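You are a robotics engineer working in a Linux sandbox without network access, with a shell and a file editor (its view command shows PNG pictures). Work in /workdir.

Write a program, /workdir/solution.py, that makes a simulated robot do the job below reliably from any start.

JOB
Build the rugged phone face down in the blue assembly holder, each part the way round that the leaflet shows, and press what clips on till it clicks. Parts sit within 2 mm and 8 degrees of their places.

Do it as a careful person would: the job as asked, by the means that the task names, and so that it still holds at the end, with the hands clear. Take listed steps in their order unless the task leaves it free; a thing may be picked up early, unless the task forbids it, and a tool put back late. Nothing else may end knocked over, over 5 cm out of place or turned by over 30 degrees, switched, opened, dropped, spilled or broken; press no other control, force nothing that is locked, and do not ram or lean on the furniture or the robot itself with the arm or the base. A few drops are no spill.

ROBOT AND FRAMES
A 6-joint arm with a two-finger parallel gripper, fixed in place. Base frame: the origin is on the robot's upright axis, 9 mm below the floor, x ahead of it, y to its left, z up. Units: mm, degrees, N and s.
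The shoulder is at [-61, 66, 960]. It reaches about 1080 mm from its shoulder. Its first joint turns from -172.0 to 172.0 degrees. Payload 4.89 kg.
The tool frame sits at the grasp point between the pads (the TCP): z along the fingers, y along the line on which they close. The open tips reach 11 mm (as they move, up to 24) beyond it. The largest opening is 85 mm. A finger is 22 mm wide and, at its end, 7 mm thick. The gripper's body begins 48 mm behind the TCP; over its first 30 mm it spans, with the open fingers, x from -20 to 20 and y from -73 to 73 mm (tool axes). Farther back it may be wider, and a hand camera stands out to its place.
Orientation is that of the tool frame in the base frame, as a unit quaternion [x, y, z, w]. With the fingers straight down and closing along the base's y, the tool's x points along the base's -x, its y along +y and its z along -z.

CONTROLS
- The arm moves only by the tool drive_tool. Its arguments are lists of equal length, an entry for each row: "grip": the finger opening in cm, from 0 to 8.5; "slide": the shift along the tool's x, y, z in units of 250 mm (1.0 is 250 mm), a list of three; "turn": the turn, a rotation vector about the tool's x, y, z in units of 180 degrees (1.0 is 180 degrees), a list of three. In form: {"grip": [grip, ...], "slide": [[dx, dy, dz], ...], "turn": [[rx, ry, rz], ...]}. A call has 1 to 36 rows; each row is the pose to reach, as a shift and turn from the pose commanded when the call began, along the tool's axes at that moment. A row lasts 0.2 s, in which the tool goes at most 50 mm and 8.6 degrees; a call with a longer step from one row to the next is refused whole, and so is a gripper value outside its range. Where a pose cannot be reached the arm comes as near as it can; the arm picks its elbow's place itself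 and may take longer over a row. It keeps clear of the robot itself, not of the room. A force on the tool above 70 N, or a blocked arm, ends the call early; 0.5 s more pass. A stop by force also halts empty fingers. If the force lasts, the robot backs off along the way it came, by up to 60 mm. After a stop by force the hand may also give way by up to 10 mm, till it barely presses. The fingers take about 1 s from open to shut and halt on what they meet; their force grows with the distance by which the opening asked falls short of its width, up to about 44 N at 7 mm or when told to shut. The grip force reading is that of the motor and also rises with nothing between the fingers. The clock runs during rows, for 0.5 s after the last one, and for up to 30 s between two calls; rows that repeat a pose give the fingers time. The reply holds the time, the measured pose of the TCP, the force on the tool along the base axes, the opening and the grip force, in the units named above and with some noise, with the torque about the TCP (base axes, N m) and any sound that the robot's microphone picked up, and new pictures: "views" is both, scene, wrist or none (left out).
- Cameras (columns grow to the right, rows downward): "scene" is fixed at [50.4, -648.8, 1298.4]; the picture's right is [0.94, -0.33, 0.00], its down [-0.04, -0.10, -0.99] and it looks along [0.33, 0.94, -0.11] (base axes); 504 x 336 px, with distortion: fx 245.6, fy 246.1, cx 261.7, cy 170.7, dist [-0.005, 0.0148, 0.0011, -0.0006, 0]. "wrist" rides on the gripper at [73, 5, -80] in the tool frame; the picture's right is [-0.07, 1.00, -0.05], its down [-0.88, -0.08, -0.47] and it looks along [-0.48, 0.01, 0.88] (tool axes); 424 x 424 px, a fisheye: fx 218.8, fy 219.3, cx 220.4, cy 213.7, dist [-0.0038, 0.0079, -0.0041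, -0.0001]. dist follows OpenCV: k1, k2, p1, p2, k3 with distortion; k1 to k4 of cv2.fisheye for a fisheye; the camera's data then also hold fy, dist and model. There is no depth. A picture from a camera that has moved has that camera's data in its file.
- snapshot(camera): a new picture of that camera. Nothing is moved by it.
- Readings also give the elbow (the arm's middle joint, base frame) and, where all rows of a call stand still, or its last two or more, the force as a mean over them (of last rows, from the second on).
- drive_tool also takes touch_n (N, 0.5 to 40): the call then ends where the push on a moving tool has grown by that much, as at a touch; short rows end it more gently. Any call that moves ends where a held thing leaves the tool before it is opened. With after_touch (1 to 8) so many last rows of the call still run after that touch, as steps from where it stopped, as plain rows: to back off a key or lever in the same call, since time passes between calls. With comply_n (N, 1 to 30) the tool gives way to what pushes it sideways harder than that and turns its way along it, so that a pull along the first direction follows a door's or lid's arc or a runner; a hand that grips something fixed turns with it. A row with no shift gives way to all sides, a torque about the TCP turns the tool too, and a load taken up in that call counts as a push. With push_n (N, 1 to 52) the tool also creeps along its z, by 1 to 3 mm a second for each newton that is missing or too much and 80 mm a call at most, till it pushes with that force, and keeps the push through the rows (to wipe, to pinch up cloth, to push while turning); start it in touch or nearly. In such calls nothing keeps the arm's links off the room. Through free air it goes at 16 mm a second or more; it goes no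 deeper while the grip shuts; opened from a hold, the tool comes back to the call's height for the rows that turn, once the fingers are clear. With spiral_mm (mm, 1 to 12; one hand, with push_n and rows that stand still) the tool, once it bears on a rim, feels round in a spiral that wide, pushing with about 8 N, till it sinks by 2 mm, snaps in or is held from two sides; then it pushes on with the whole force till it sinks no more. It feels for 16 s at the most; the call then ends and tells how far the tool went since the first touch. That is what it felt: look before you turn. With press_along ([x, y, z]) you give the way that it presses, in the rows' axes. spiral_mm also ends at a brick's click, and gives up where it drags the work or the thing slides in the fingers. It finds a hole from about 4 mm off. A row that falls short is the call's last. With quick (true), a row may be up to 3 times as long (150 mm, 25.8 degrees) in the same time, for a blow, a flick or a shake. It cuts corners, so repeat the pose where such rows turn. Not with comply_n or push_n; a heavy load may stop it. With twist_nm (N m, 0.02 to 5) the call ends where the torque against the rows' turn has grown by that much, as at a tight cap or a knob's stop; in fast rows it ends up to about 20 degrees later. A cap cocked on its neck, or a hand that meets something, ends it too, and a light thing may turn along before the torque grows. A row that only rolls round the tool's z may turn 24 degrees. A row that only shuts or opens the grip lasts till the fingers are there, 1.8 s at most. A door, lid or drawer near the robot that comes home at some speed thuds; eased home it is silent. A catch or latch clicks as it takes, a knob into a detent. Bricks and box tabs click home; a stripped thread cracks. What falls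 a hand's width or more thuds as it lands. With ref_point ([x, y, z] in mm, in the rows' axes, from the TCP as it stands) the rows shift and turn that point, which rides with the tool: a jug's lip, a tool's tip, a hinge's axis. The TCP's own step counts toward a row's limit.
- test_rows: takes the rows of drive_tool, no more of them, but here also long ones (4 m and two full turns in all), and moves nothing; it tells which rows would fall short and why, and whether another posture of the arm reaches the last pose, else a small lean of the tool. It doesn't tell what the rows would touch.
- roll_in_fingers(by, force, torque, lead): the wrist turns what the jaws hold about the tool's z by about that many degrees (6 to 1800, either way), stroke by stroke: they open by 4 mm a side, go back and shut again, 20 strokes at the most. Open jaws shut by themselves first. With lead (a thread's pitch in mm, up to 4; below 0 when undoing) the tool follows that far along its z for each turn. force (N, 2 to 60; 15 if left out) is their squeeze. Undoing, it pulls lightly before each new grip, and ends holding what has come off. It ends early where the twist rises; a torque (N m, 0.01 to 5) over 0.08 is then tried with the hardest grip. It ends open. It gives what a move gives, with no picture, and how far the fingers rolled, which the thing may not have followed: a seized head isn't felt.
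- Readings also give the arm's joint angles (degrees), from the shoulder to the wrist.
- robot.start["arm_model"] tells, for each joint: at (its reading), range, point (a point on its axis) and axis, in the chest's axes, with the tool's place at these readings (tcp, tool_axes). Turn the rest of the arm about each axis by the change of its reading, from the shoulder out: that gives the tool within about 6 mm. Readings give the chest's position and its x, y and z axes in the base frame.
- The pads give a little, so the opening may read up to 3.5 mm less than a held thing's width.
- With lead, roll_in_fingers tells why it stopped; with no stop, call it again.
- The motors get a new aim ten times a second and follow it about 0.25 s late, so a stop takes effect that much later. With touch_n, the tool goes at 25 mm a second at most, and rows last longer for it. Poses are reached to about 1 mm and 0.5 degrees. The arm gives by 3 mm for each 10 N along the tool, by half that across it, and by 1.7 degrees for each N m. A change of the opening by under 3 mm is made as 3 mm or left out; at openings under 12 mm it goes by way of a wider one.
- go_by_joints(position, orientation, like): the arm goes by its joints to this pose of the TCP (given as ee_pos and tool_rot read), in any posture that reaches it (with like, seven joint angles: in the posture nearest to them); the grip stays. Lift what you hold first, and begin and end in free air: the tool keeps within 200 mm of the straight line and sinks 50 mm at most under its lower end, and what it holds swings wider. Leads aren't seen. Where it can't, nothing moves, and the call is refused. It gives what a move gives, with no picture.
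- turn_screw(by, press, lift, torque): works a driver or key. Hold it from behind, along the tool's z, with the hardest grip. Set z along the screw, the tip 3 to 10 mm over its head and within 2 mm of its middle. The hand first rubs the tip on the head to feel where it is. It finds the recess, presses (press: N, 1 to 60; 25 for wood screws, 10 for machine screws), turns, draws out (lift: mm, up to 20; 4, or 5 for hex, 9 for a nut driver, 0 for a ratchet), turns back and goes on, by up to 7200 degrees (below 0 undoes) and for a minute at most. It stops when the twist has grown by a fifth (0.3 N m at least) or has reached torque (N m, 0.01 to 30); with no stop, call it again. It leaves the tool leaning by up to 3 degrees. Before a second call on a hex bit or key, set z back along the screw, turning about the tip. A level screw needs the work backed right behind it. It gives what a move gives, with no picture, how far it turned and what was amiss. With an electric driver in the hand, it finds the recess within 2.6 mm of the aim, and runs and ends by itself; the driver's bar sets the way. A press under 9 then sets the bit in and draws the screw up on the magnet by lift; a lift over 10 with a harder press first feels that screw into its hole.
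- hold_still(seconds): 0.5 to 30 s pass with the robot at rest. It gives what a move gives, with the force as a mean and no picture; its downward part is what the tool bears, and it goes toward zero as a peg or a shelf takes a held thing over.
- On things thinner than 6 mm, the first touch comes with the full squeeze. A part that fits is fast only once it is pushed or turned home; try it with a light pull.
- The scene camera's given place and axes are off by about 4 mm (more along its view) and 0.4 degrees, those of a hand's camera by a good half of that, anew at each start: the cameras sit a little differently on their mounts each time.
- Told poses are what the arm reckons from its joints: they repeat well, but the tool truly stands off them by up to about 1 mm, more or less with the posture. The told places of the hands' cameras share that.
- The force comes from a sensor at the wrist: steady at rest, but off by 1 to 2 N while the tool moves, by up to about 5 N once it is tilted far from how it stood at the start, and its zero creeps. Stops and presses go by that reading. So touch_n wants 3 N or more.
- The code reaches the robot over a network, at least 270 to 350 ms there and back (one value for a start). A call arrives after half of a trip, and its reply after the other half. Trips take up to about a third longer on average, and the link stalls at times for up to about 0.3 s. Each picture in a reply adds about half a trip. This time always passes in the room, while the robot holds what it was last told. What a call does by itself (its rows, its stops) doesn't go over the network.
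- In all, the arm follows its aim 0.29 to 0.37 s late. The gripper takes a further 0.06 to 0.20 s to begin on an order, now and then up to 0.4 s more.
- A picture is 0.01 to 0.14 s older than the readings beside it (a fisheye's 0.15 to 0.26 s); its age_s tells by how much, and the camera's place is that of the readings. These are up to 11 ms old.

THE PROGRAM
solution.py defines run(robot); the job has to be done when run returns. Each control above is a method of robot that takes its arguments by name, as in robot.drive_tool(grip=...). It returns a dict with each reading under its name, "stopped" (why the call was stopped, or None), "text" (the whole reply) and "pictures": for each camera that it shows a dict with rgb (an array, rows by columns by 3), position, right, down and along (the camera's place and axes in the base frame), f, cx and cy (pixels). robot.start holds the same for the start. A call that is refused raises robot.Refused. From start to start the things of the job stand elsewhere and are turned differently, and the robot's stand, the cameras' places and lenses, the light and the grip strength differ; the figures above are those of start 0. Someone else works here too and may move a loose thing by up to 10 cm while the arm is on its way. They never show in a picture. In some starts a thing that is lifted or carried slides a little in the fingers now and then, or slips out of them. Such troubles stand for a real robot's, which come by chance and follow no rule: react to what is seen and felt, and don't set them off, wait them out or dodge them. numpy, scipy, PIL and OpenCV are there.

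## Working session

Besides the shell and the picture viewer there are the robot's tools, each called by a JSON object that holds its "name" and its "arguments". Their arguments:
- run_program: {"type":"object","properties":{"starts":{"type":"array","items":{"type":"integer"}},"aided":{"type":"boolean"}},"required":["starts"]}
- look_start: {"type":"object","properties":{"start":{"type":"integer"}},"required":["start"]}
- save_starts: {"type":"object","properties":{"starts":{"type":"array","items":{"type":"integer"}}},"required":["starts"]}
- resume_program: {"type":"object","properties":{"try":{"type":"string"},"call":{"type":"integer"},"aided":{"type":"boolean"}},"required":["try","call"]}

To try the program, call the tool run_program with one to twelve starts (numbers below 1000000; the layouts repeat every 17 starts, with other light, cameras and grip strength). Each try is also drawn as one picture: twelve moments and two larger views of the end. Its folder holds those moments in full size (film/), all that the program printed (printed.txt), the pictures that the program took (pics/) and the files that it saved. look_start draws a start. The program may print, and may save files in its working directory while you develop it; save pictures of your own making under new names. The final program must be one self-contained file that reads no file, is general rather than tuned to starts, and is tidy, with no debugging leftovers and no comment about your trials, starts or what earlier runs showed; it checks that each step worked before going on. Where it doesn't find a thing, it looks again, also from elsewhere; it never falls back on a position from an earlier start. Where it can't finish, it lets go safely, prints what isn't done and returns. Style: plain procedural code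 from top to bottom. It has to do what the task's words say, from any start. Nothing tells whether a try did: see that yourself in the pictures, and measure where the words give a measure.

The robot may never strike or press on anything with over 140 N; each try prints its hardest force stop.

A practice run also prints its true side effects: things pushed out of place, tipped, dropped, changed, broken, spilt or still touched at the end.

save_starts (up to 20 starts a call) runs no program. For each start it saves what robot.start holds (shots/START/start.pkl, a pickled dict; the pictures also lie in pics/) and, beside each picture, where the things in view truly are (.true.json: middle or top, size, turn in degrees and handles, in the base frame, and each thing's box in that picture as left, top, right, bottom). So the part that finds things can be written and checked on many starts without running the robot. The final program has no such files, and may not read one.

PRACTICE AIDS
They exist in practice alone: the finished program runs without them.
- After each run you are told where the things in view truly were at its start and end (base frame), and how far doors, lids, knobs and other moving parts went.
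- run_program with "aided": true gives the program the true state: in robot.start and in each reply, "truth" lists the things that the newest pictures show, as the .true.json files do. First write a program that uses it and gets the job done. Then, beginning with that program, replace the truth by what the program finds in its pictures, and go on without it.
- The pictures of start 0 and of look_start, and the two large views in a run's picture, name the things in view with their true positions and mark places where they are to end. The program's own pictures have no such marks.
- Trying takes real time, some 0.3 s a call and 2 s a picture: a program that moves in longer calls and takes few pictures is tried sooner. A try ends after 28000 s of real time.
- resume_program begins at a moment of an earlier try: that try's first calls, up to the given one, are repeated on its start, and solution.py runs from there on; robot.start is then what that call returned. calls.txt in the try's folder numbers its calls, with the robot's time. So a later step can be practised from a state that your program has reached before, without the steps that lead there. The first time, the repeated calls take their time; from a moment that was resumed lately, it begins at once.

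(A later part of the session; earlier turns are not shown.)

```bash
cd /workdir/dev; cat models.py arm.py hook.py
```

```text
COLOURS = dict(back=(120, 122, 125), black=(35, 35, 37), dark=(62, 63, 66), grey=(110, 110, 112),
               steel=(175, 175, 178), white=(215, 213, 208), amber=(205, 135, 25), orange=(205, 80, 30),
               gold=(190, 155, 80), teal=(25, 80, 85), green=(40, 105, 50), yellow=(210, 175, 35),
               copper=(195, 105, 50), red=(170, 40, 42), blue=(35, 70, 150), beige=(170, 158, 125),
               plate=(35, 75, 135), label=(130, 150, 180))
BOTH = (-1, 1)
BAYS = ((-16, 56, 9.7, 9.7, .3), (0, 56, 15.7, 8.7, .3), (16, 56, 10.7, 10.7, 9), (0, 31.5, 50.7, 34.8, .3),
        (0, -14, 46.7, 52.9, .3), (-11.5, -51, 24.7, 16.8, .3), (13.5, -51, 20.7, 16.8, .3))
SOCKETS = ((-16, 8, 13.5, 13.5), (0, 8, 10.5, 10.5), (16, 3, 14.5, 22.5), (-15.5, -9, 14.4, 11.5), (0, -12, 12.4, 6.4))
SHAPES = dict(
    holder=[('plate', 0, 0, 107.4, 170.9, 6.4, -10, 0)]
    + [(c, 45.1 * i, 77.2 * j, d, d, 9, 0, 0) for c, d in (('steel', 7.2), ('grey', 3.1)) for i in BOTH for j in BOTH]
    + [('white', 33.4 * i, 42 * j, 7.6, 15.6, 1, 0, 6.3) for i in BOTH for j in BOTH]
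    + [('white', 0, 70.3 * j, 23.7, 7.6, 1, 0, 6.3) for j in BOTH] + [('label', -46.1, 0, 5.4, 41, 0, 0, 0)],
    screen=[('black', 0, 0, 57.8, 132, 7.3, 0, 4), ('steel', 0, 0, 51.1, 120.1, 3, 4, 4),
            ('amber', 0, -21, 11.6, 45.4, 1.5, 4, 4), ('amber', 0, -44, 33.6, 21.5, 1.5, 4, 4),
            ('dark', 0, -46, 15.7, 5.6, 0, 4, 4)],
    frame=[('steel', 0, 0, 57.8, 132, 7.3, 0, 5)] + [('dark', *bay, 5, 3.2) for bay in BAYS],
    shell=[('orange', 0, 0, 57.8, 132, 7.3, 0, 9.8)]
    + [('black', 20 * i, 56 * j, 9.75, 9.75, 9, 9.8, 7.6) for i in BOTH for j in BOTH]
    + [('black', -7, 39.5, 36.7, 19.75, 2.8, 9.8, 7.6), ('grey', -16, 39.5, 10.5, 10.5, 9, 7.5, 7.5),
       ('grey', 0, 39.5, 7.9, 7.9, 9, 7.5, 7.5)]
    + [('dark', 0, 14.1 - 7.03 * i, 39.9, 2.4, 9, 9.8, 9.8) for i in range(9)],
    logic=[('teal', 0, 0, 50, 34, 1, 0, 1.8)] + [('gold', x, y, w + 1.8, h + 1.8, .5, 1.8, 3) for x, y, w, h in SOCKETS]
    + [('dark', *socket, .2, 3, 1.6) for socket in SOCKETS],
    battery=[('black', 0, 0, 45.8, 51.9, 1, 0, 6), ('yellow', 0, 21.5, 44.7, 7.9, .3, 6, 6),
             ('grey', 0, 10.3, 26.8, 4.3, 0, 6, 6)],
    link=[('black', 1.55, 33.1, 11.8, 5.5, .3, 0, 5.2), ('white', -2.8, -33.7, 8.7, 4.5, .3, 2, 5.2),
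          ('amber', -.55, -25.3, 8.1, 12.2, 0, 4.4, 5.2, .35), ('amber', 1.55, 5.9, 8.1, 50.3, 0, 4.4, 5.2)],
    ringer=[('black', 0, 0, 19.9, 15.9, 1.5, 0, 6.2), ('steel', 0, 0, 17, 13, 1, 6.2, 6.2)]
    + [('dark', 2.2 * i, 0, 1, 10.4, .4, 6.2, 6.2) for i in range(-3, 4)],
    port=[('green', 0, 0, 24, 16, 1, 0, 3), ('gold', 7, 4, 9.1, 5.2, .3, 3, 3.8), ('white', -3, -4.4, 7.9, 6.5, .5, 3, 5.8)],
    shield=[('copper', 0, 0, 13.9, 21.9, .6, 0, 5.2)]
    + [('dark', 3.5 * i, 7 * j, 1.2, 1.2, 9, 5.2, 5.2) for i in BOTH for j in BOTH],
    guard=[('dark', 0, 0, 35.9, 18.9, 2.9, 0, 4.3)]
    + [(c, 8 * i, 0, d, d, 9, z, 5.2) for c, d, z in (('white', 12.9, 4.3), ('black', 10.1, 5.2)) for i in BOTH],
    ear=[('black', 0, 0, 14.9, 7.9, 1.4, 0, 5.4), ('gold', 0, 0, 12.2, 5.4, 1.6, 5.4, 5.4)],
    selfie=[('red', 0, 0, 9, 9, 1, 0, 5), ('white', 0, 0, 8.2, 8.2, 9, 5, 6.2), ('black', 0, 0, 6.1, 6.1, 9, 6.2, 6.2)],
    wide=[('blue', 0, 0, 10, 10, 1, 0, 5), ('steel', 0, 0, 9.1, 9.1, 9, 5, 6.3), ('black', 0, 0, 6.8, 6.8, 9, 6.3, 6.3)],
    large=[('beige', 0, 0, 13, 13, 1, 0, 5), ('white', 0, 0, 11.8, 11.8, 9, 5, 6.3), ('black', 0, 0, 8.9, 8.9, 9, 6.3, 6.3)],
    reader=[('white', 0, 0, 13.8, 10.8, .5, 0, 5.2)]
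    + [('gold', 3.4 * i, 2.1 * j, 2.4, 3.2, .2, 5.2, 5.2) for i in (-1, 0, 1) for j in BOTH],
    bumper=[('black', 0, 0, 9, 9, 9, 0, 5.6)],
    motor=[('steel', 0, 0, 9.9, 9.9, 9, 0, 5.4), ('yellow', 0, 0, 6.6, 6.6, 9, 5.4, 5.4)])
DOWN = np.diag([-1.0, 1.0, -1.0])
ARM = {}

def note(reply):
    ARM['reply'] = reply; ARM['gap'] = reply['finger_gap']
    ARM['at'] = pose(reply['ee_pos'], R=Rot.from_quat(reply['tool_rot']).as_matrix())
    ARM['force'] = np.array(reply.get('mean force') or reply['wrist_force'])
    return reply

def begin(robot):
    ARM['robot'] = robot; note(robot.start); ARM['aim'] = ARM['at'].copy(); ARM['grip'] = min(85.0, ARM['gap'])
    ARM['axis'] = np.add(robot.start['chest position'], (60, 0, 0))
    CAM['mounts'] = []

def posture(T):
    w = T[:3, 3] - 242 * T[:3, 2] - ARM['axis']
    a = np.arctan2(w[1], w[0]) - np.arcsin(min(1, 134 / np.hypot(w[0], w[1])))
    n = np.array([-np.sin(a), np.cos(a), 0]); b = np.cross(T[:3, 2], n); b /= np.linalg.norm(b)
    return np.linalg.norm(w - 134 * n - 100 * b), np.degrees(np.arctan2(T[:3, 1] @ b, T[:3, 1] @ n))

def reachable(T, stretch=806):
    d, j6 = posture(T)
    return d < stretch and abs(j6) < 171

def upright(p, yaw): return pose(p, yaw) @ pose(R=DOWN)
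def shifted(T, d): return pose(d) @ T
def raised(T, h): return shifted(T, (0, 0, h))

def line(A, B, step):
    turn = Rot.from_matrix(A[:3, :3].T @ B[:3, :3]); q = turn.as_quat()
    roll = (2 * np.arctan2(q[2], q[3]) + np.pi) % (2 * np.pi) - np.pi
    lean = (turn * Rot.from_rotvec([0, 0, -roll])).as_rotvec()
    need = np.radians(posture(B)[1] - posture(A)[1]); roll += 2 * np.pi * np.round((need - roll) / (2 * np.pi))
    d = B[:3, 3] - A[:3, 3]
    n = int(np.ceil(max(np.linalg.norm(d) / step, np.degrees(np.hypot(roll, np.linalg.norm(lean))) / 8.2, 0.5)))
    return [pose(A[:3, 3] + f * d, R=A[:3, :3] @ (Rot.from_rotvec(f * lean) * Rot.from_rotvec([0, 0, f * roll])).as_matrix()) for f in np.arange(1, n + 1) / n]

def drive(rows, grip=None, free=True, **options):
    if grip is not None: ARM['grip'] = float(np.clip(grip, 0, 85))
    for k in range(0, len(rows), 36):
        part = rows[k:k + 36]; A = ARM['aim']; B = part[-1]; steps = [inv(A) @ T for T in part]
        reply = note(ARM['robot'].drive_tool(grip=[ARM['grip'] / 10] * len(part), slide=[(D[:3, 3] / 250).tolist() for D in steps],
                     turn=[(Rot.from_matrix(D[:3, :3]).as_rotvec() / np.pi).tolist() for D in steps], **options))
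        off = (ARM['at'] - B)[:3, 3]; turn = Rot.from_matrix(ARM['at'][:3, :3] @ B[:3, :3].T).as_rotvec()
        if 'measured one' in reply['text']: ARM['aim'] = ARM['at']
        elif 'push_n' in options or 'touch_n' in options:
            way = A[:3, 2] if 'push_n' in options else (B - A)[:3, 3]
            ARM['aim'] = shifted(B, way * (way @ off) / (way @ way))
        elif free or reply['stopped']:
            gain = 0.2 * (max(np.linalg.norm(D[:3, 3]) for D in steps) > 2.5)
            ARM['aim'] = pose(B[:3, 3] + off * np.where(abs(off) > 1, 1, gain),
                              R=Rot.from_rotvec(turn * np.where(abs(turn) > 0.011, 1, gain / 2)).as_matrix() @ B[:3, :3])
        else: ARM['aim'] = B
        if reply['stopped']: break
    return reply

def go(*places, grip=None, step=45, rest=0, **options):
    rows = []; A = ARM['aim']
    for B in places: rows += line(A, B, step); A = B
    reply = drive(rows + [A] * rest, grip, **options)
    return reply

def look():
    pic = ARM['robot'].snapshot(camera='wrist')['pictures']['wrist']
    v = view(pic, ARM['gap'])
    if len(CAM['mounts']) < 12:
        CAM['mounts'].append(inv(ARM['at']) @ v['told']); m = np.array(CAM['mounts'])
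        CAM['mount'] = pose(m[:, :3, 3].mean(0), R=Rot.from_matrix(m[:, :3, :3]).mean().as_matrix())
    return v
import pickle as _pk, sys as _sys, time as _time
np.set_printoptions(precision=2, suppress=True, linewidth=200)
NAMES = dict(screen='touch screen module',frame='metal mid frame',shell='orange back shell',logic='logic board',battery='rugged phone battery',link='orange link strip',ringer='ringer speaker',port='green port board',shield='copper shield can',guard='black lens guard',ear='ear speaker',selfie='red selfie camera',wide='blue wide camera',large='large camera',reader='white card reader',bumper='black rubber bumper',motor='coin motor')
DBG = dict(calls=0, truth={}, log=open('log.txt', 'w'), t0=_time.time())
class Spy:
    def __init__(s, r): s.r = r; s.start = r.start; s.Refused = r.Refused
    def __getattr__(s, n):
        def f(**kw):
            r = getattr(s.r, n)(**kw); DBG['calls'] += 1
            for t in r.get('truth') or []: DBG['truth'][t['name'] + (str(t['centre']) if 'bumper' in t['name'] else '')] = t
            fr = _sys._getframe(1); st = []
            while fr and fr.f_code.co_name not in ('run', '<module>'): st.append(fr.f_code.co_name); fr = fr.f_back
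            st = '/'.join([x for x in st[::-1] if x not in ('drive', 'go', 'look')])
            if n == 'snapshot':
                _pk.dump(dict(r['pictures'][kw['camera']], truth=r.get('truth'), gap=ARM['gap'], at=ARM['at'], CAM=CAM, W=globals().get('JOB'), where=st), open('p%04d.pkl' % DBG['calls'], 'wb'))
                print(DBG['calls'], st, 'PIC', file=DBG['log'], flush=True)
            elif 'ee_pos' in r:
                extra = [l for l in r['text'].split('\n') if l.split(':')[0] not in ('time_s','ee_pos','tool_rot','wrist_force','mean force','moment','finger_gap','grasp_force','joint angles','elbow','chest position','chest axes') and not l.startswith('joints allow')]
                extra = ' | '.join(extra).replace("the force on the tool changed by as much as was asked; the commanded pose now lies on the row's line, as far along as the tool got", 'TOUCH')
                print(DBG['calls'], st, r['time_s'], {k: v for k, v in kw.items() if k not in ('grip', 'slide', 'turn')} or '', r['ee_pos'], 'F', r.get('mean force') or r['wrist_force'], 'M', r['moment'], 'gap %.1f' % (10 * kw.get('grip', [0])[-1]), r['finger_gap'], r['grasp_force'], extra, file=DBG['log'], flush=True)
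            return r
        return f
def brief(T): return '%s %s' % (T[:3, 3], Rot.from_matrix(T[:3, :3]).as_rotvec(degrees=True))
def log(*a): print('#', *a, file=DBG['log'], flush=True)
```

```bash
cd /workdir/dev; cat exp1.py exp3.py exp4.py mk.sh lg.sh sh.sh sp.py vis.py
```

```text
JOB = {}
# name: parent, x, y, z, closing axis yaw (tool yaw in the part), width, offset, tip height over the part's foot, symmetry
PLAN = dict(screen=('holder', 0, 0, 0, 90, 58, (0, 0), 0.8, 1), frame=('holder', 0, 0, 4, 90, 58, (0, 0), 1.0, 1),
  ear=('frame', 0, 56, 3.2, 0, 8, (0, 0), 2.4, 2), selfie=('frame', -16, 56, 3.2, 0, 9, (-3.5, 0), 2.4, 4), motor=('frame', 16, 56, 3.2, 0, 10, (3.5, 0), 2.4, 12),
  port=('frame', -11.5, -51, 3.2, 0, 16, (0, 0), 1.3, 1), ringer=('frame', 13.5, -51, 3.2, 0, 16, (1, 0), 2.6, 2),
  logic=('frame', 0, 31.5, 3.2, 90, 50, (0, 0), 0.4, 1),
  wide=('logic', 0, 8, 1.6, 0, 10, (0, 0), 2.4, 4), large=('logic', -16, 8, 1.6, 0, 13, (-2, 0), 2.4, 4),
  reader=('logic', -15.5, -9, 1.6, 90, 14, (0, -2), 2.4, 2), shield=('logic', 16, 3, 1.6, 0, 22, (2, 0), 2.4, 2),
  battery=('frame', 0, -14, 3.2, 90, 46, (0, 0), 2.6, 1), link=('frame', -1.55, -13.6, 4.8, 90, 8.1, (1.55, 0), 3.5, 1),
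  shell=('frame', 0, 0, 4, 90, 58, (0, 0), 3, 1), guard=('shell', -7, 39.5, 7.6, 0, 19, (0, 0), 2.4, 2), bumper=('shell', 20, -56, 7.6, 90, 9, (0, 0), 2.6, 12))
def truth(n):
    t = [t for k, t in DBG['truth'].items() if k.startswith(NAMES[n])][0]
    return pose((*t['centre'][:2], t['foot_top_z'][0]), t['yaw'])
def refine(vs, bodies, i, free, blurs=(2, 0)):
    bodies = list(bodies)
    for b in blurs:
        CAM['blur'] = np.hypot(b, .7)
        T, s, qs = fit([dict(v, rgb=blur(v['rgb'], b)) for v in vs] if b else vs, bodies, i, JOB['s'], COLOURS, free)
        JOB['s'] = s; bodies[i] = (bodies[i][0], T)
    return T, np.array([q['score'] for q in qs])
def setup():
    Rb = Rot.from_euler('y', 10, degrees=True).as_matrix() @ DOWN
    for y in (150, 560, 330):
        go(pose((620, y, 960), R=Rb), rest=1); v = look()
    z = truth('frame')[2, 3] - 2.7
    X, Y = np.meshgrid(np.arange(400, 900, 2.), np.arange(30, 630, 2.)); uv = pixels(v, apply(inv(eye(v)), np.dstack([X, Y, X * 0 + z]))).astype(np.float32)
    im = cv2.remap(v['rgb'], uv[..., 0], uv[..., 1], 1)
    (u, w), wh, a = cv2.minAreaRect(max(cv2.findContours((im[..., 2] > 1.5 * im[..., 0] + 5).astype(np.uint8), 0, 1)[0], key=cv2.contourArea))
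    H = pose((400 + 2 * u, 30 + 2 * w, z), (a + 45) % 90 - 135); JOB['s'] = DBG['truth']['metal mid frame']['size'][1] / 132
    vs = []
    for yaw, tx, ty, off in ((0,0,0,(10,0,55)), (0,0,0,(80,35,55)), (0,0,0,(80,-35,55)), (90,0,0,(70,0,55)), (90,0,0,(10,0,55)), (0,0,25,(40,0,60)), (-90,0,0,(70,0,55)), (-90,0,0,(10,0,55)), (0,25,0,(70,-20,65)), (0,-25,0,(70,20,65))):
        go(H @ pose(yaw=yaw + 90) @ pose(off, R=Rot.from_euler('xy', (tx, ty), degrees=True).as_matrix() @ DOWN), rest=1); vs.append(look())
    H, sc = refine(vs, [(SHAPES['holder'], H)], 0, (0, 1, 2, 5, 6, 7, 8, 9, 10, 11, 12), (4, 2, 0))
    log('holder', brief(H), JOB['s'], brief(CAM['fix']), sc)
    JOB['built'] = {'holder': H}
    JOB['dz'] = probe(H, 0, 0, 0); log('dz', JOB['dz'])
    for y in (130, 210): go(upright((H[0, 3] + 50, H[1, 3] - 380 + y, 830), 0)); look()
    go(upright((H[0, 3] - 30, H[1, 3] - 250, 800), 0)); look()
def probe(T, x, y, z, yaw=90):
    s = JOB['s']; G = T @ upright((x * s, y * s, z * s + tip_reach(0)), yaw)
    go(shifted(G, (0, 0, 15)), shifted(G, (0, 0, 4)), grip=0, rest=4); go(shifted(G, (0, 0, -6)), step=1, touch_n=3)
    h = ARM['at'][2, 3] - tip_reach(0) - T[2, 3]; go(shifted(G, (0, 0, 15)))
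    return h
def settle(T, tol=.25, n=4):
    for _ in range(n):
        e = T[:3, 3] - ARM['at'][:3, 3]
        if abs(e).max() < tol: break
        go(shifted(ARM['aim'], e))
def seat(n):
    parent, x, y, z = PLAN[n][:4]
    return JOB['built'][parent] @ pose(np.array([x, y, z]) * JOB['s'])
def scene(): return [(SHAPES[n], T) for n, T in JOB['built'].items()]
def stereo(G, grip):
    vs = []
    for d in ((-65, 0, -14), (0, 0, -14)):
        go(shifted(G @ pose(d), (0, 0, 15)), G @ pose(d), grip=grip, rest=2); vs.append(look())
    return vs
def do(n, P=None):
    s = JOB['s']; parent, x, y, z, yaw, width, off, tip, sym = PLAN[n]; width *= s
    G = upright((off[0], off[1], tip * s + tip_reach(width) + JOB['dz']), yaw)
    P = truth(n) if P is None else P
    opts = [(P @ pose(yaw=360 * k / sym), G @ pose(yaw=f)) for k in range(sym) for f in (0, 180)]
    P, G = min(opts, key=lambda o: abs(posture(o[0] @ o[1])[1]) ** 2 + abs(posture(seat(n) @ o[1])[1]) ** 2)
    go(shifted(P @ G, (0, 0, 35)))
    vs = stereo(P @ G, min(85, width + 25))
    P, sc = refine(vs, [(SHAPES[n], P)], 0, (0, 1, 2, 5) if sym < 5 else (0, 1, 2)); log(n, 'found', brief(P), sc)
    for q in PROBES.get(n, []): log('probe', n, q, (probe(P, *q) - JOB['dz']) / s)
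    go(shifted(P @ G, (0, 0, 12)), grip=width + 7, rest=3); go(P @ G, step=5, rest=1); settle(P @ G, .3, 2)
    go(grip=width - 8, rest=3); held = inv(ARM['at']) @ P
    go(shifted(ARM['aim'], (0, 0, 25)), step=8, rest=1); v = look()
    U, sc = refine([v], [(SHAPES[n], hand(v) @ held)], 0, (0, 1, 5) if sym < 5 else (0, 1), (1.2, 0)); log('held', brief(inv(hand(v) @ held) @ U), sc); held = inv(hand(v)) @ U
    T = seat(n) @ inv(held); go(shifted(ARM['aim'], (0, 0, 15)), shifted(T, (0, 0, 30)), shifted(T, (0, 0, 8.5)), rest=2); v = look()
    B = scene() + [(SHAPES[n], hand(v) @ held)]
    U, sc = refine([v], B, len(B) - 1, (0, 1, 5) if sym < 5 else (0, 1), (1.2, 0)); log('held', brief(inv(hand(v) @ held) @ U), sc); held = inv(hand(v)) @ U; B[-1] = (SHAPES[n], U)
    Q, sc = refine([v], B, list(JOB['built']).index(parent), (0, 1, 5), (0,)); log('parent', brief(inv(JOB['built'][parent]) @ Q), sc)
    S = Q @ inv(JOB['built'][parent]) @ seat(n)
    R = pose(yaw=yaw_of(S) - yaw_of(U)) @ pose(R=ARM['aim'][:3, :3]); T = pose(S[:3, 3] - apply(pose(yaw=yaw_of(S) - yaw_of(U)), (U - hand(v))[:3, 3]), R=R[:3, :3])
    up = {'screen': 7.5, 'shell': 6}.get(n, 3.5)
    go(shifted(T, (0, 0, up)), step=3); settle(shifted(T, (0, 0, up)))
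    def rel(t): log(t, brief(inv(S) @ ARM['at'] @ held))
    rel('hover'); go(shifted(ARM['aim'], (0, 0, -up - 5)), step=.7, touch_n=3); rel('touch')
    go(rest=8, push_n=4); rel('push4')
    go(rest=8, push_n=10, spiral_mm=1.5); rel('spiral')
    go(rest=8, push_n=1.5); rel('push1')
    go(grip=width + 5, rest=3); go(shifted(ARM['aim'], (0, 0, 15)), step=5); ARM['aim'] = ARM['at'].copy()
    def check(t):
        vs = stereo(S @ G, min(85, width + 25)); B = scene() + [(SHAPES[n], S)]
        U, sc = refine(vs, B, len(B) - 1, (0, 1, 2, 5) if sym < 5 else (0, 1, 2)); log(t, brief(inv(S) @ U), sc)
        B[-1] = (SHAPES[n], U); V, sc = refine(vs, B, len(B) - 1, range(5), (0,)); log(t + '6', brief(inv(S) @ V), sc, [list(t.values())[1:6] for k, t in DBG['truth'].items() if k == NAMES[n]])
        return U
    U = check('placed')
    top = max(l[7] for l in SHAPES[n]) * s
    for px, py in PRESS.get(n, [(0, 0)]):
        K = U @ pose((px * s, py * s, top + tip_reach(0) + JOB['dz']), R=G[:3, :3])
        go(shifted(K, (0, 0, 10)), grip=0, rest=5); go(shifted(K, (0, 0, -5)), step=1.5, touch_n=3); log('top', ARM['at'][2, 3] - K[2, 3])
        for f in (10, 25, 48): go(rest=10, push_n=f); log('top', f, ARM['at'][:3, 3] - K[:3, 3])
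        go(shifted(K, (0, 0, 30)), step=5); ARM['aim'] = ARM['at'].copy()
    JOB['built'][n] = check('pressed')
    _pk.dump((JOB, CAM, {k: ARM[k] for k in ('aim', 'grip')}, DBG['calls'], DBG['truth']), open('state_%s.pk' % n, 'wb')); log('STATE', n, DBG['calls'], _time.time() - DBG['t0'])
PROBES = dict(screen=[(0, 20, 4)], frame=[(0, 13, 5), (0, 31, 3), (0, -14, 3)], logic=[(0, 0, 3)], battery=[(0, 0, 6)])
PRESS = dict(link=[(1.5, 24), (-2.8, -33)])
def run(robot):
    begin(Spy(robot)); setup()
    for n in ('screen', 'frame', 'ear', 'selfie', 'motor', 'port', 'ringer', 'logic'): do(n)
RNG = np.random.default_rng(1)
# name: parent, x, y, z, camera side (yaw of tool x in the part), width, grasp point, tip height over the foot (mm), symmetry
PLAN = dict(screen=('holder', 0, 0, 0, -90, 58, (0, 0), 4, 3.9, 1), frame=('holder', 0, 0, 4, -90, 58, (0, 0), 5.2, 4.8, 1),
  ear=('frame', 0, 56, 3.2, 0, 8, (-3, 0), 5.4, 3.6, 2), selfie=('frame', -16, 56, 3.2, 0, 9, (-5.5, 0), 5.6, 3.7, 4), motor=('frame', 16, 56, 3.2, 180, 10, (5.5, 0), 5.4, 3.8, 12),
  port=('frame', -11.5, -51, 3.2, 0, 16, (0, 0), 3, 3, 1), ringer=('frame', 13.5, -51, 3.2, 180, 16, (1.5, 0), 6.2, 4, 2),
  logic=('frame', 0, 31.5, 3.2, -90, 50, (0, 0), 1.8, 3.1, 1),
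  wide=('logic', 0, 8, 1.6, 0, 10, (-5, 0), 5.6, 3.7, 4), large=('logic', -16, 8, 1.6, 0, 13, (-4, 0), 5.6, 3.7, 4),
  reader=('logic', -15.5, -9, 1.6, 90, 14, (0, -5), 5.2, 3.5, 2), shield=('logic', 16, 3, 1.6, 180, 22, (4, 0), 5.2, 3.5, 2),
  battery=('frame', 0, -14, 3.2, -90, 46, (0, 0), 6, 3.8, 1), link=('frame', -1.55, -13.6, 4.8, -90, 8, (1.55, 0), 5.2, 3.3, 1),
  shell=('frame', 0, 0, 4, -90, 58, (0, 0), 9.8, 6.5, 1), guard=('shell', -7, 39.5, 7.6, 0, 19, (0, 0), 5.2, 3.6, 2), bumper=('shell', 20, -56, 7.6, 90, 9, (0, -5), 5.6, 3.9, 12))
def settle(T, tol, tries=10, lift=4):
    for k in range(tries):
        e = (T - ARM['at'])[:3, 3]
        if (abs(e) <= np.array(tol) * (1 + k / 8)).all(): break
        go(shifted(T, (*RNG.uniform(-2, 2, 2) * (tol[0] < .4), lift)), T, step=3)
    log('settled', k, (ARM['at'] - T)[:3, 3])
def stereo(G, grip):
    vs = []
    for d in ((-60, 0, -14), (0, 0, -14)):
        V = G @ pose(d)
        if not reachable(raised(V, 15)): continue
        go(raised(V, 15), V, grip=grip, rest=2); vs.append(look())
    return vs
def wiggle(r, force):
    A = ARM['aim']; rows = [shifted(A, r * np.array([np.cos(a), np.sin(a), 0])) for a in RNG.uniform(0, 6.3) + np.arange(18) * np.pi / 8]
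    drive([A] * 3 + rows + [A] * 4, push_n=force)
def do(n, P=None):
    s = JOB['s']; parent, x, y, z, yaw, width, off, edge, depth, sym = PLAN[n]; width *= s
    tip = edge * s - depth
    G = upright((off[0] * s, off[1] * s, tip + tip_reach(width)), yaw + 180)
    P = truth(n) if P is None else P
    P = min([P @ pose(yaw=360 * k / sym) for k in range(sym)], key=lambda P: abs(posture(P @ G)[1]))
    P[2, 3] = (753.8 if P[1, 3] < 380 else 752.4) if P[2, 3] > 751 else P[2, 3] - .3
    if P[2, 3] < 751 and tip < .2: G = raised(G, .2 - tip)
    go(raised(ARM['aim'], 10), raised(P @ G, 35))
    vs = stereo(P @ G, min(85, width + 25))
    P, sc = refine(vs, [(SHAPES[n], P)], 0, (0, 1, 5) if sym < 5 else (0, 1)); log(n, 'found', brief(P), sc)
    if sym > 5: P = pose(P[:3, 3], yaw_of(P))
    go(raised(P @ G, 12), grip=width + 7, rest=3); go(P @ G, step=5); settle(P @ G, (.7, .7, .2))
    held = inv(ARM['at']) @ P; go(grip=width - 6, rest=3)
    held = inv(G) @ pose(np.array([np.cos(np.radians(yaw)), np.sin(np.radians(yaw)), 0]) * (held - inv(G))[0, 3] - (0, 0, (held - inv(G))[2, 3]))
    go(raised(ARM['aim'], 25), step=8, rest=1); v = look()
    U, sc = refine([v], [(SHAPES[n], hand(v) @ held)], 0, (0, 1, 5) if sym < 5 else (0, 1), (1.2, 0)); log('held', brief(inv(hand(v) @ held) @ U), sc)
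    T = seat(n) @ inv(held); up = {'screen': 8.5, 'shell': 9, 'link': 6}.get(n, 6.5)
    go(raised(T, 18), raised(T, up), rest=2, step=20); v = look()
    if ARM['gap'] < width - 2:
        go(raised(ARM['aim'], 80), grip=85, rest=2); look(); log('dropped', DBG['truth'].get(NAMES[n])); return do(n)
    B = scene() + [(SHAPES[n], hand(v) @ held)]
    U, sc = refine([v], B, len(B) - 1, (0, 1, 5) if sym < 5 else (0, 1), (1.2, 0)); log('held', brief(inv(hand(v) @ held) @ U), sc)
    if width > 30 or n in ('link', 'port'): held = inv(hand(v)) @ U
    U = hand(v) @ held; B[-1] = (SHAPES[n], U)
    Q, sc = refine([v], B, list(JOB['built']).index(parent), (0, 1, 5), (0,)); log('parent', brief(inv(JOB['built'][parent]) @ Q), sc)
    S = Q @ inv(JOB['built'][parent]) @ seat(n)
    turn = pose(yaw=yaw_of(S) - yaw_of(U))
    T = upright(S[:3, 3] - apply(turn, (U - hand(v))[:3, 3]), yaw_of(turn @ hand(v) @ pose(R=DOWN)))
    def rel(t): log(t, brief(inv(S) @ ARM['at'] @ held))
    settle(raised(T, up - 1), (.16, .16, 1))
    rel('hover'); go(raised(ARM['aim'], -up - 5), step=.8, touch_n=3); rel('touch')
    go(rest=8, push_n=4); rel('push4')
    if tip > .5 or width > 52:
        for r in (.8, 1.3):
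            if (inv(S) @ ARM['at'] @ held)[2, 3] > 1.2: wiggle(r, 4); rel('wiggle')
    go(rest=6, push_n=1.5); rel('push1')
    go(grip=max(width + 4, 12.3), rest=3, free=False); go(raised(ARM['aim'], 15), step=5)
    def check(t):
        vs = stereo(S @ G, min(85, width + 25)); B = scene() + [(SHAPES[n], S)]
        U, sc = refine(vs, B, len(B) - 1, (0, 1, 2, 5) if sym < 5 else (0, 1, 2)); log(t, brief(inv(S) @ U), sc, [list(t.values())[1:6] for k, t in DBG['truth'].items() if k == NAMES[n]])
        return U
    U = check('placed')
    top = max(l[7] for l in SHAPES[n]) * s
    for px, py, pyaw in PRESS.get(n, [(0, 0, 90)]):
        K = S @ upright((px * s, py * s, top + tip_reach(0)), pyaw)
        go(raised(K, 12), grip=0, rest=5); go(raised(K, 4), step=4); go(raised(K, -5), step=1, touch_n=3); log('top', ARM['at'][2, 3] - K[2, 3])
        for r in ():
            if ARM['at'][2, 3] - K[2, 3] > .8: wiggle(r, 4); log('top wiggle', ARM['at'][2, 3] - K[2, 3])
        for f in (10, 20, 30, 40, 52):
            r = go(rest=10, push_n=f); log('top', f, round(ARM['at'][2, 3] - K[2, 3], 2), r.get('heard'))
            if 'snap' in r['text']: break
        go(rest=10, push_n=2)
        go(raised(K, 20), step=5)
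    JOB['built'][n] = check('pressed'); JOB['built'][n][2, 3] = S[2, 3]
    _pk.dump((JOB, CAM, {k: ARM[k] for k in ('aim', 'grip')}, DBG['calls'], DBG['truth']), open('state_%s.pk' % n, 'wb')); log('STATE', n, DBG['calls'], _time.time() - DBG['t0'])
PRESS = dict(link=[(1.5, 30, 0), (-2.8, -33, 0)], reader=[(0, 0, 0)])
def run(robot):
    begin(Spy(robot)); J, C, A, n, tr = _pk.load(open('/workdir/runs/009_start14/state_screen.pk', 'rb')); JOB.update(J); CAM.update(C); DBG['truth'].update(tr)
    DBG['truth']['touch screen module']['centre'][1] = 653; JOB['built'].pop('screen')
    go(upright((550, 500, 850), 0))
    for n in PLAN: do(n)
def tr(t, n='link'):
    look(); log(t, DBG['calls'], ARM['at'][:3, 3], ARM['force'], ARM['gap'], ARM['reply'].get('heard'), list(DBG['truth'][NAMES[n]].values())[1:6])
def run(robot):
    begin(Spy(robot)); J, C, A, n, t = _pk.load(open('/workdir/runs/017_start14/state_battery.pk', 'rb')); JOB.update(J); CAM.update(C); DBG['truth'].update(t); ARM.update(A); DBG['calls'] = n
    n = 'link'; s = JOB['s']; parent, x, y, z, yaw, width, off, edge, depth, sym = PLAN[n]; width *= s
    P = pose((651.6, 493.72, 752.4), -89.66); G = upright((off[0] * s, off[1] * s, edge * s - depth + tip_reach(width)), yaw + 180)
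    for yy in (0, 33):
      K = P @ upright((1.44, yy * s, 4.8 + 24.1), 90)
      go(raised(K, 12), grip=0, rest=4)
      for h in (1, -1, -3):
        go(raised(K, h), step=1, touch_n=3); tr('probe')
      go(raised(K, 12)); tr('up')
    go(raised(P @ G, 12), grip=width + 7, rest=3); go(P @ G, step=5); settle(P @ G, (.7, .7, .2))
    held = inv(ARM['at']) @ P; go(grip=width - 6, rest=3); tr('grip')
    T = seat(n) @ inv(held); up = 6
    go(raised(ARM['aim'], 20), raised(T, 15), raised(T, up), rest=2, step=20); v = look(); tr('hover')
    B = scene() + [(SHAPES[n], hand(v) @ held)]
    U, sc = refine([v], B, len(B) - 1, (0, 1, 5), (1.2, 0)); log('held', brief(inv(hand(v) @ held) @ U), sc); held = inv(hand(v)) @ U; B[-1] = (SHAPES[n], U)
    Q, sc = refine([v], B, list(JOB['built']).index(parent), (0, 1, 5), (0,)); log('parent', brief(inv(JOB['built'][parent]) @ Q), sc)
    S = Q @ inv(JOB['built'][parent]) @ seat(n); turn = pose(yaw=yaw_of(S) - yaw_of(U))
    T = upright(S[:3, 3] - apply(turn, (U - hand(v))[:3, 3]), yaw_of(turn @ hand(v) @ pose(R=DOWN)))
    settle(raised(T, up - 1), (.16, .16, 1)); tr('settled')
    go(raised(ARM['aim'], -up - 5), step=.8, touch_n=3); tr('touch')
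    go(grip=12.3, rest=3, free=False); tr('open'); go(raised(ARM['aim'], 15), step=5); tr('up')
    for px, py, pyaw in ((1.55, 33, 0), (-2.8, -33.7, 0)):
        K = S @ upright((px * s, py * s, 4.8 + tip_reach(0)), pyaw)
        go(raised(K, 12), grip=0, rest=5); go(raised(K, 5), step=4); go(raised(K, -5), step=1, touch_n=3); tr('top')
        for f in (10, 20, 30): go(rest=10, push_n=f); tr(f)
        go(raised(K, 20), step=5); tr('up')
#!/bin/bash
cd /workdir/dev; cat "$@" > ../solution.py; mkdir -p /tmp/chk; cd /tmp/chk; python3 -c "import runpy; runpy.run_path('/workdir/solution.py')" && echo built
#!/bin/bash
# lg.sh run from to [exclude-regex]
awk -v a=$2 -v b=$3 '{ if ($1 ~ /^[0-9]+$/) n=$1; if (n>=a && n<=b) print }' /workdir/runs/$1*/log.txt | grep -v PIC | grep -Ev "${4:-XXXX}" | sed 's/ M \[[^]]*\]//; s/stopped in row//' | tr -s ' ' | tr -d "',{}" | cut -c1-260
#!/bin/bash
grep -E '^#|left the|force on' /workdir/runs/$1*/log.txt | grep -vE "${2:-XXXX}" | tr -s ' ' | tr -d "',{}" | sed 's/^# //' | cut -c1-200 | awk '{printf "%s%s", $0, (/STATE/ ? "\n\n" : "; ")}'
import vis, sys, glob, cv2, numpy as np
# sp.py run size crop n1 n2 ... : crops about the fingertips
d=glob.glob('/workdir/runs/'+sys.argv[1]+'*')[0]; size=int(sys.argv[2]); c=int(sys.argv[3]); ims=[]
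for n in sys.argv[4:]:
    p=vis.load(d+'/p%04d.pkl'%int(n)); uv=vis.project(p,p['at'][:3,3]+p['at'][:3,2]*24)
    if c>=424: uv=(212,212)
    im=cv2.getRectSubPix(p['rgb'],(c,c),tuple(float(round(u))+.5 for u in uv))[::-1,::-1]
    ims.append(vis.label(255*(cv2.resize(im,(size,size),interpolation=cv2.INTER_CUBIC)/255.)**.75,n))
vis.save('a',vis.grid(ims,max(1,min(len(ims),1600//size))))
import numpy as np, cv2, pickle
from scipy.spatial.transform import Rotation as Rot
def rz(a): return Rot.from_euler('z', a, degrees=True).as_matrix()
def load(f): return pickle.load(open(f,'rb'))
def project(pic, P):
    d = np.asarray(P,float) - pic['position']
    x, y, z = d @ pic['right'], d @ pic['down'], d @ pic['along']
    r = np.hypot(x, y) + 1e-9; t = np.arctan2(r, z); k = pic['dist']; t2=t*t
    td = t * (1 + t2*(k[0] + t2*(k[1] + t2*(k[2] + t2*k[3]))))
    return np.stack([pic['cx'] + pic['f'] * td * x / r, pic['cy'] + pic['fy'] * td * y / r], -1)
def ray(pic, uv):
    uv=np.asarray(uv,float)
    x=(uv[...,0]-pic['cx'])/pic['f']; y=(uv[...,1]-pic['cy'])/pic['fy']; td=np.hypot(x,y)+1e-12; t=td.copy(); k=pic['dist']
    for _ in range(5):
        t2=t*t; t=td/(1 + t2*(k[0] + t2*(k[1] + t2*(k[2] + t2*k[3]))))
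    s=np.sin(t)/td
    return (s*x)[...,None]*pic['right']+(s*y)[...,None]*pic['down']+np.cos(t)[...,None]*pic['along']
def plane(pic, o, ex, ey, w, h, res, interp=cv2.INTER_CUBIC):
    a=(np.arange(int(round(w/res)))+.5)*res-w/2; b=(np.arange(int(round(h/res)))+.5)*res-h/2
    P=np.array(o,float)+a[None,:,None]*np.array(ex,float)+b[:,None,None]*np.array(ey,float)
    uv=project(pic,P).astype(np.float32)
    return cv2.remap(pic['rgb'],uv[...,0],uv[...,1],interp)
def top(pic,o,yaw,w,h,res):
    # picture right = thing's x axis, picture up = thing's y axis
    R=rz(yaw); return plane(pic,o,R[:,0],-R[:,1],w,h,res)
def save(n,im): cv2.imwrite('/workdir/pics/'+n+'.png',np.clip(im,0,255).astype(np.uint8)[...,::-1] if im.ndim==3 else np.clip(im,0,255).astype(np.uint8))
def grid(ims,nc,pad=2):
    h=max(i.shape[0] for i in ims)+pad; w=max(i.shape[1] for i in ims)+pad; nr=(len(ims)+nc-1)//nc
    G=np.zeros((nr*h,nc*w,3),np.uint8)
    for k,i in enumerate(ims):
        if i.ndim==2: i=np.dstack([i]*3)
        G[(k//nc)*h:(k//nc)*h+i.shape[0],(k%nc)*w:(k%nc)*w+i.shape[1]]=np.clip(i,0,255)
    return G
def label(im,t,s=0.45):
    im=np.ascontiguousarray(np.clip(im,0,255).astype(np.uint8)); cv2.putText(im,t,(3,13),0,s,(0,0,0),3); cv2.putText(im,t,(3,13),0,s,(255,255,0),1); return im
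```

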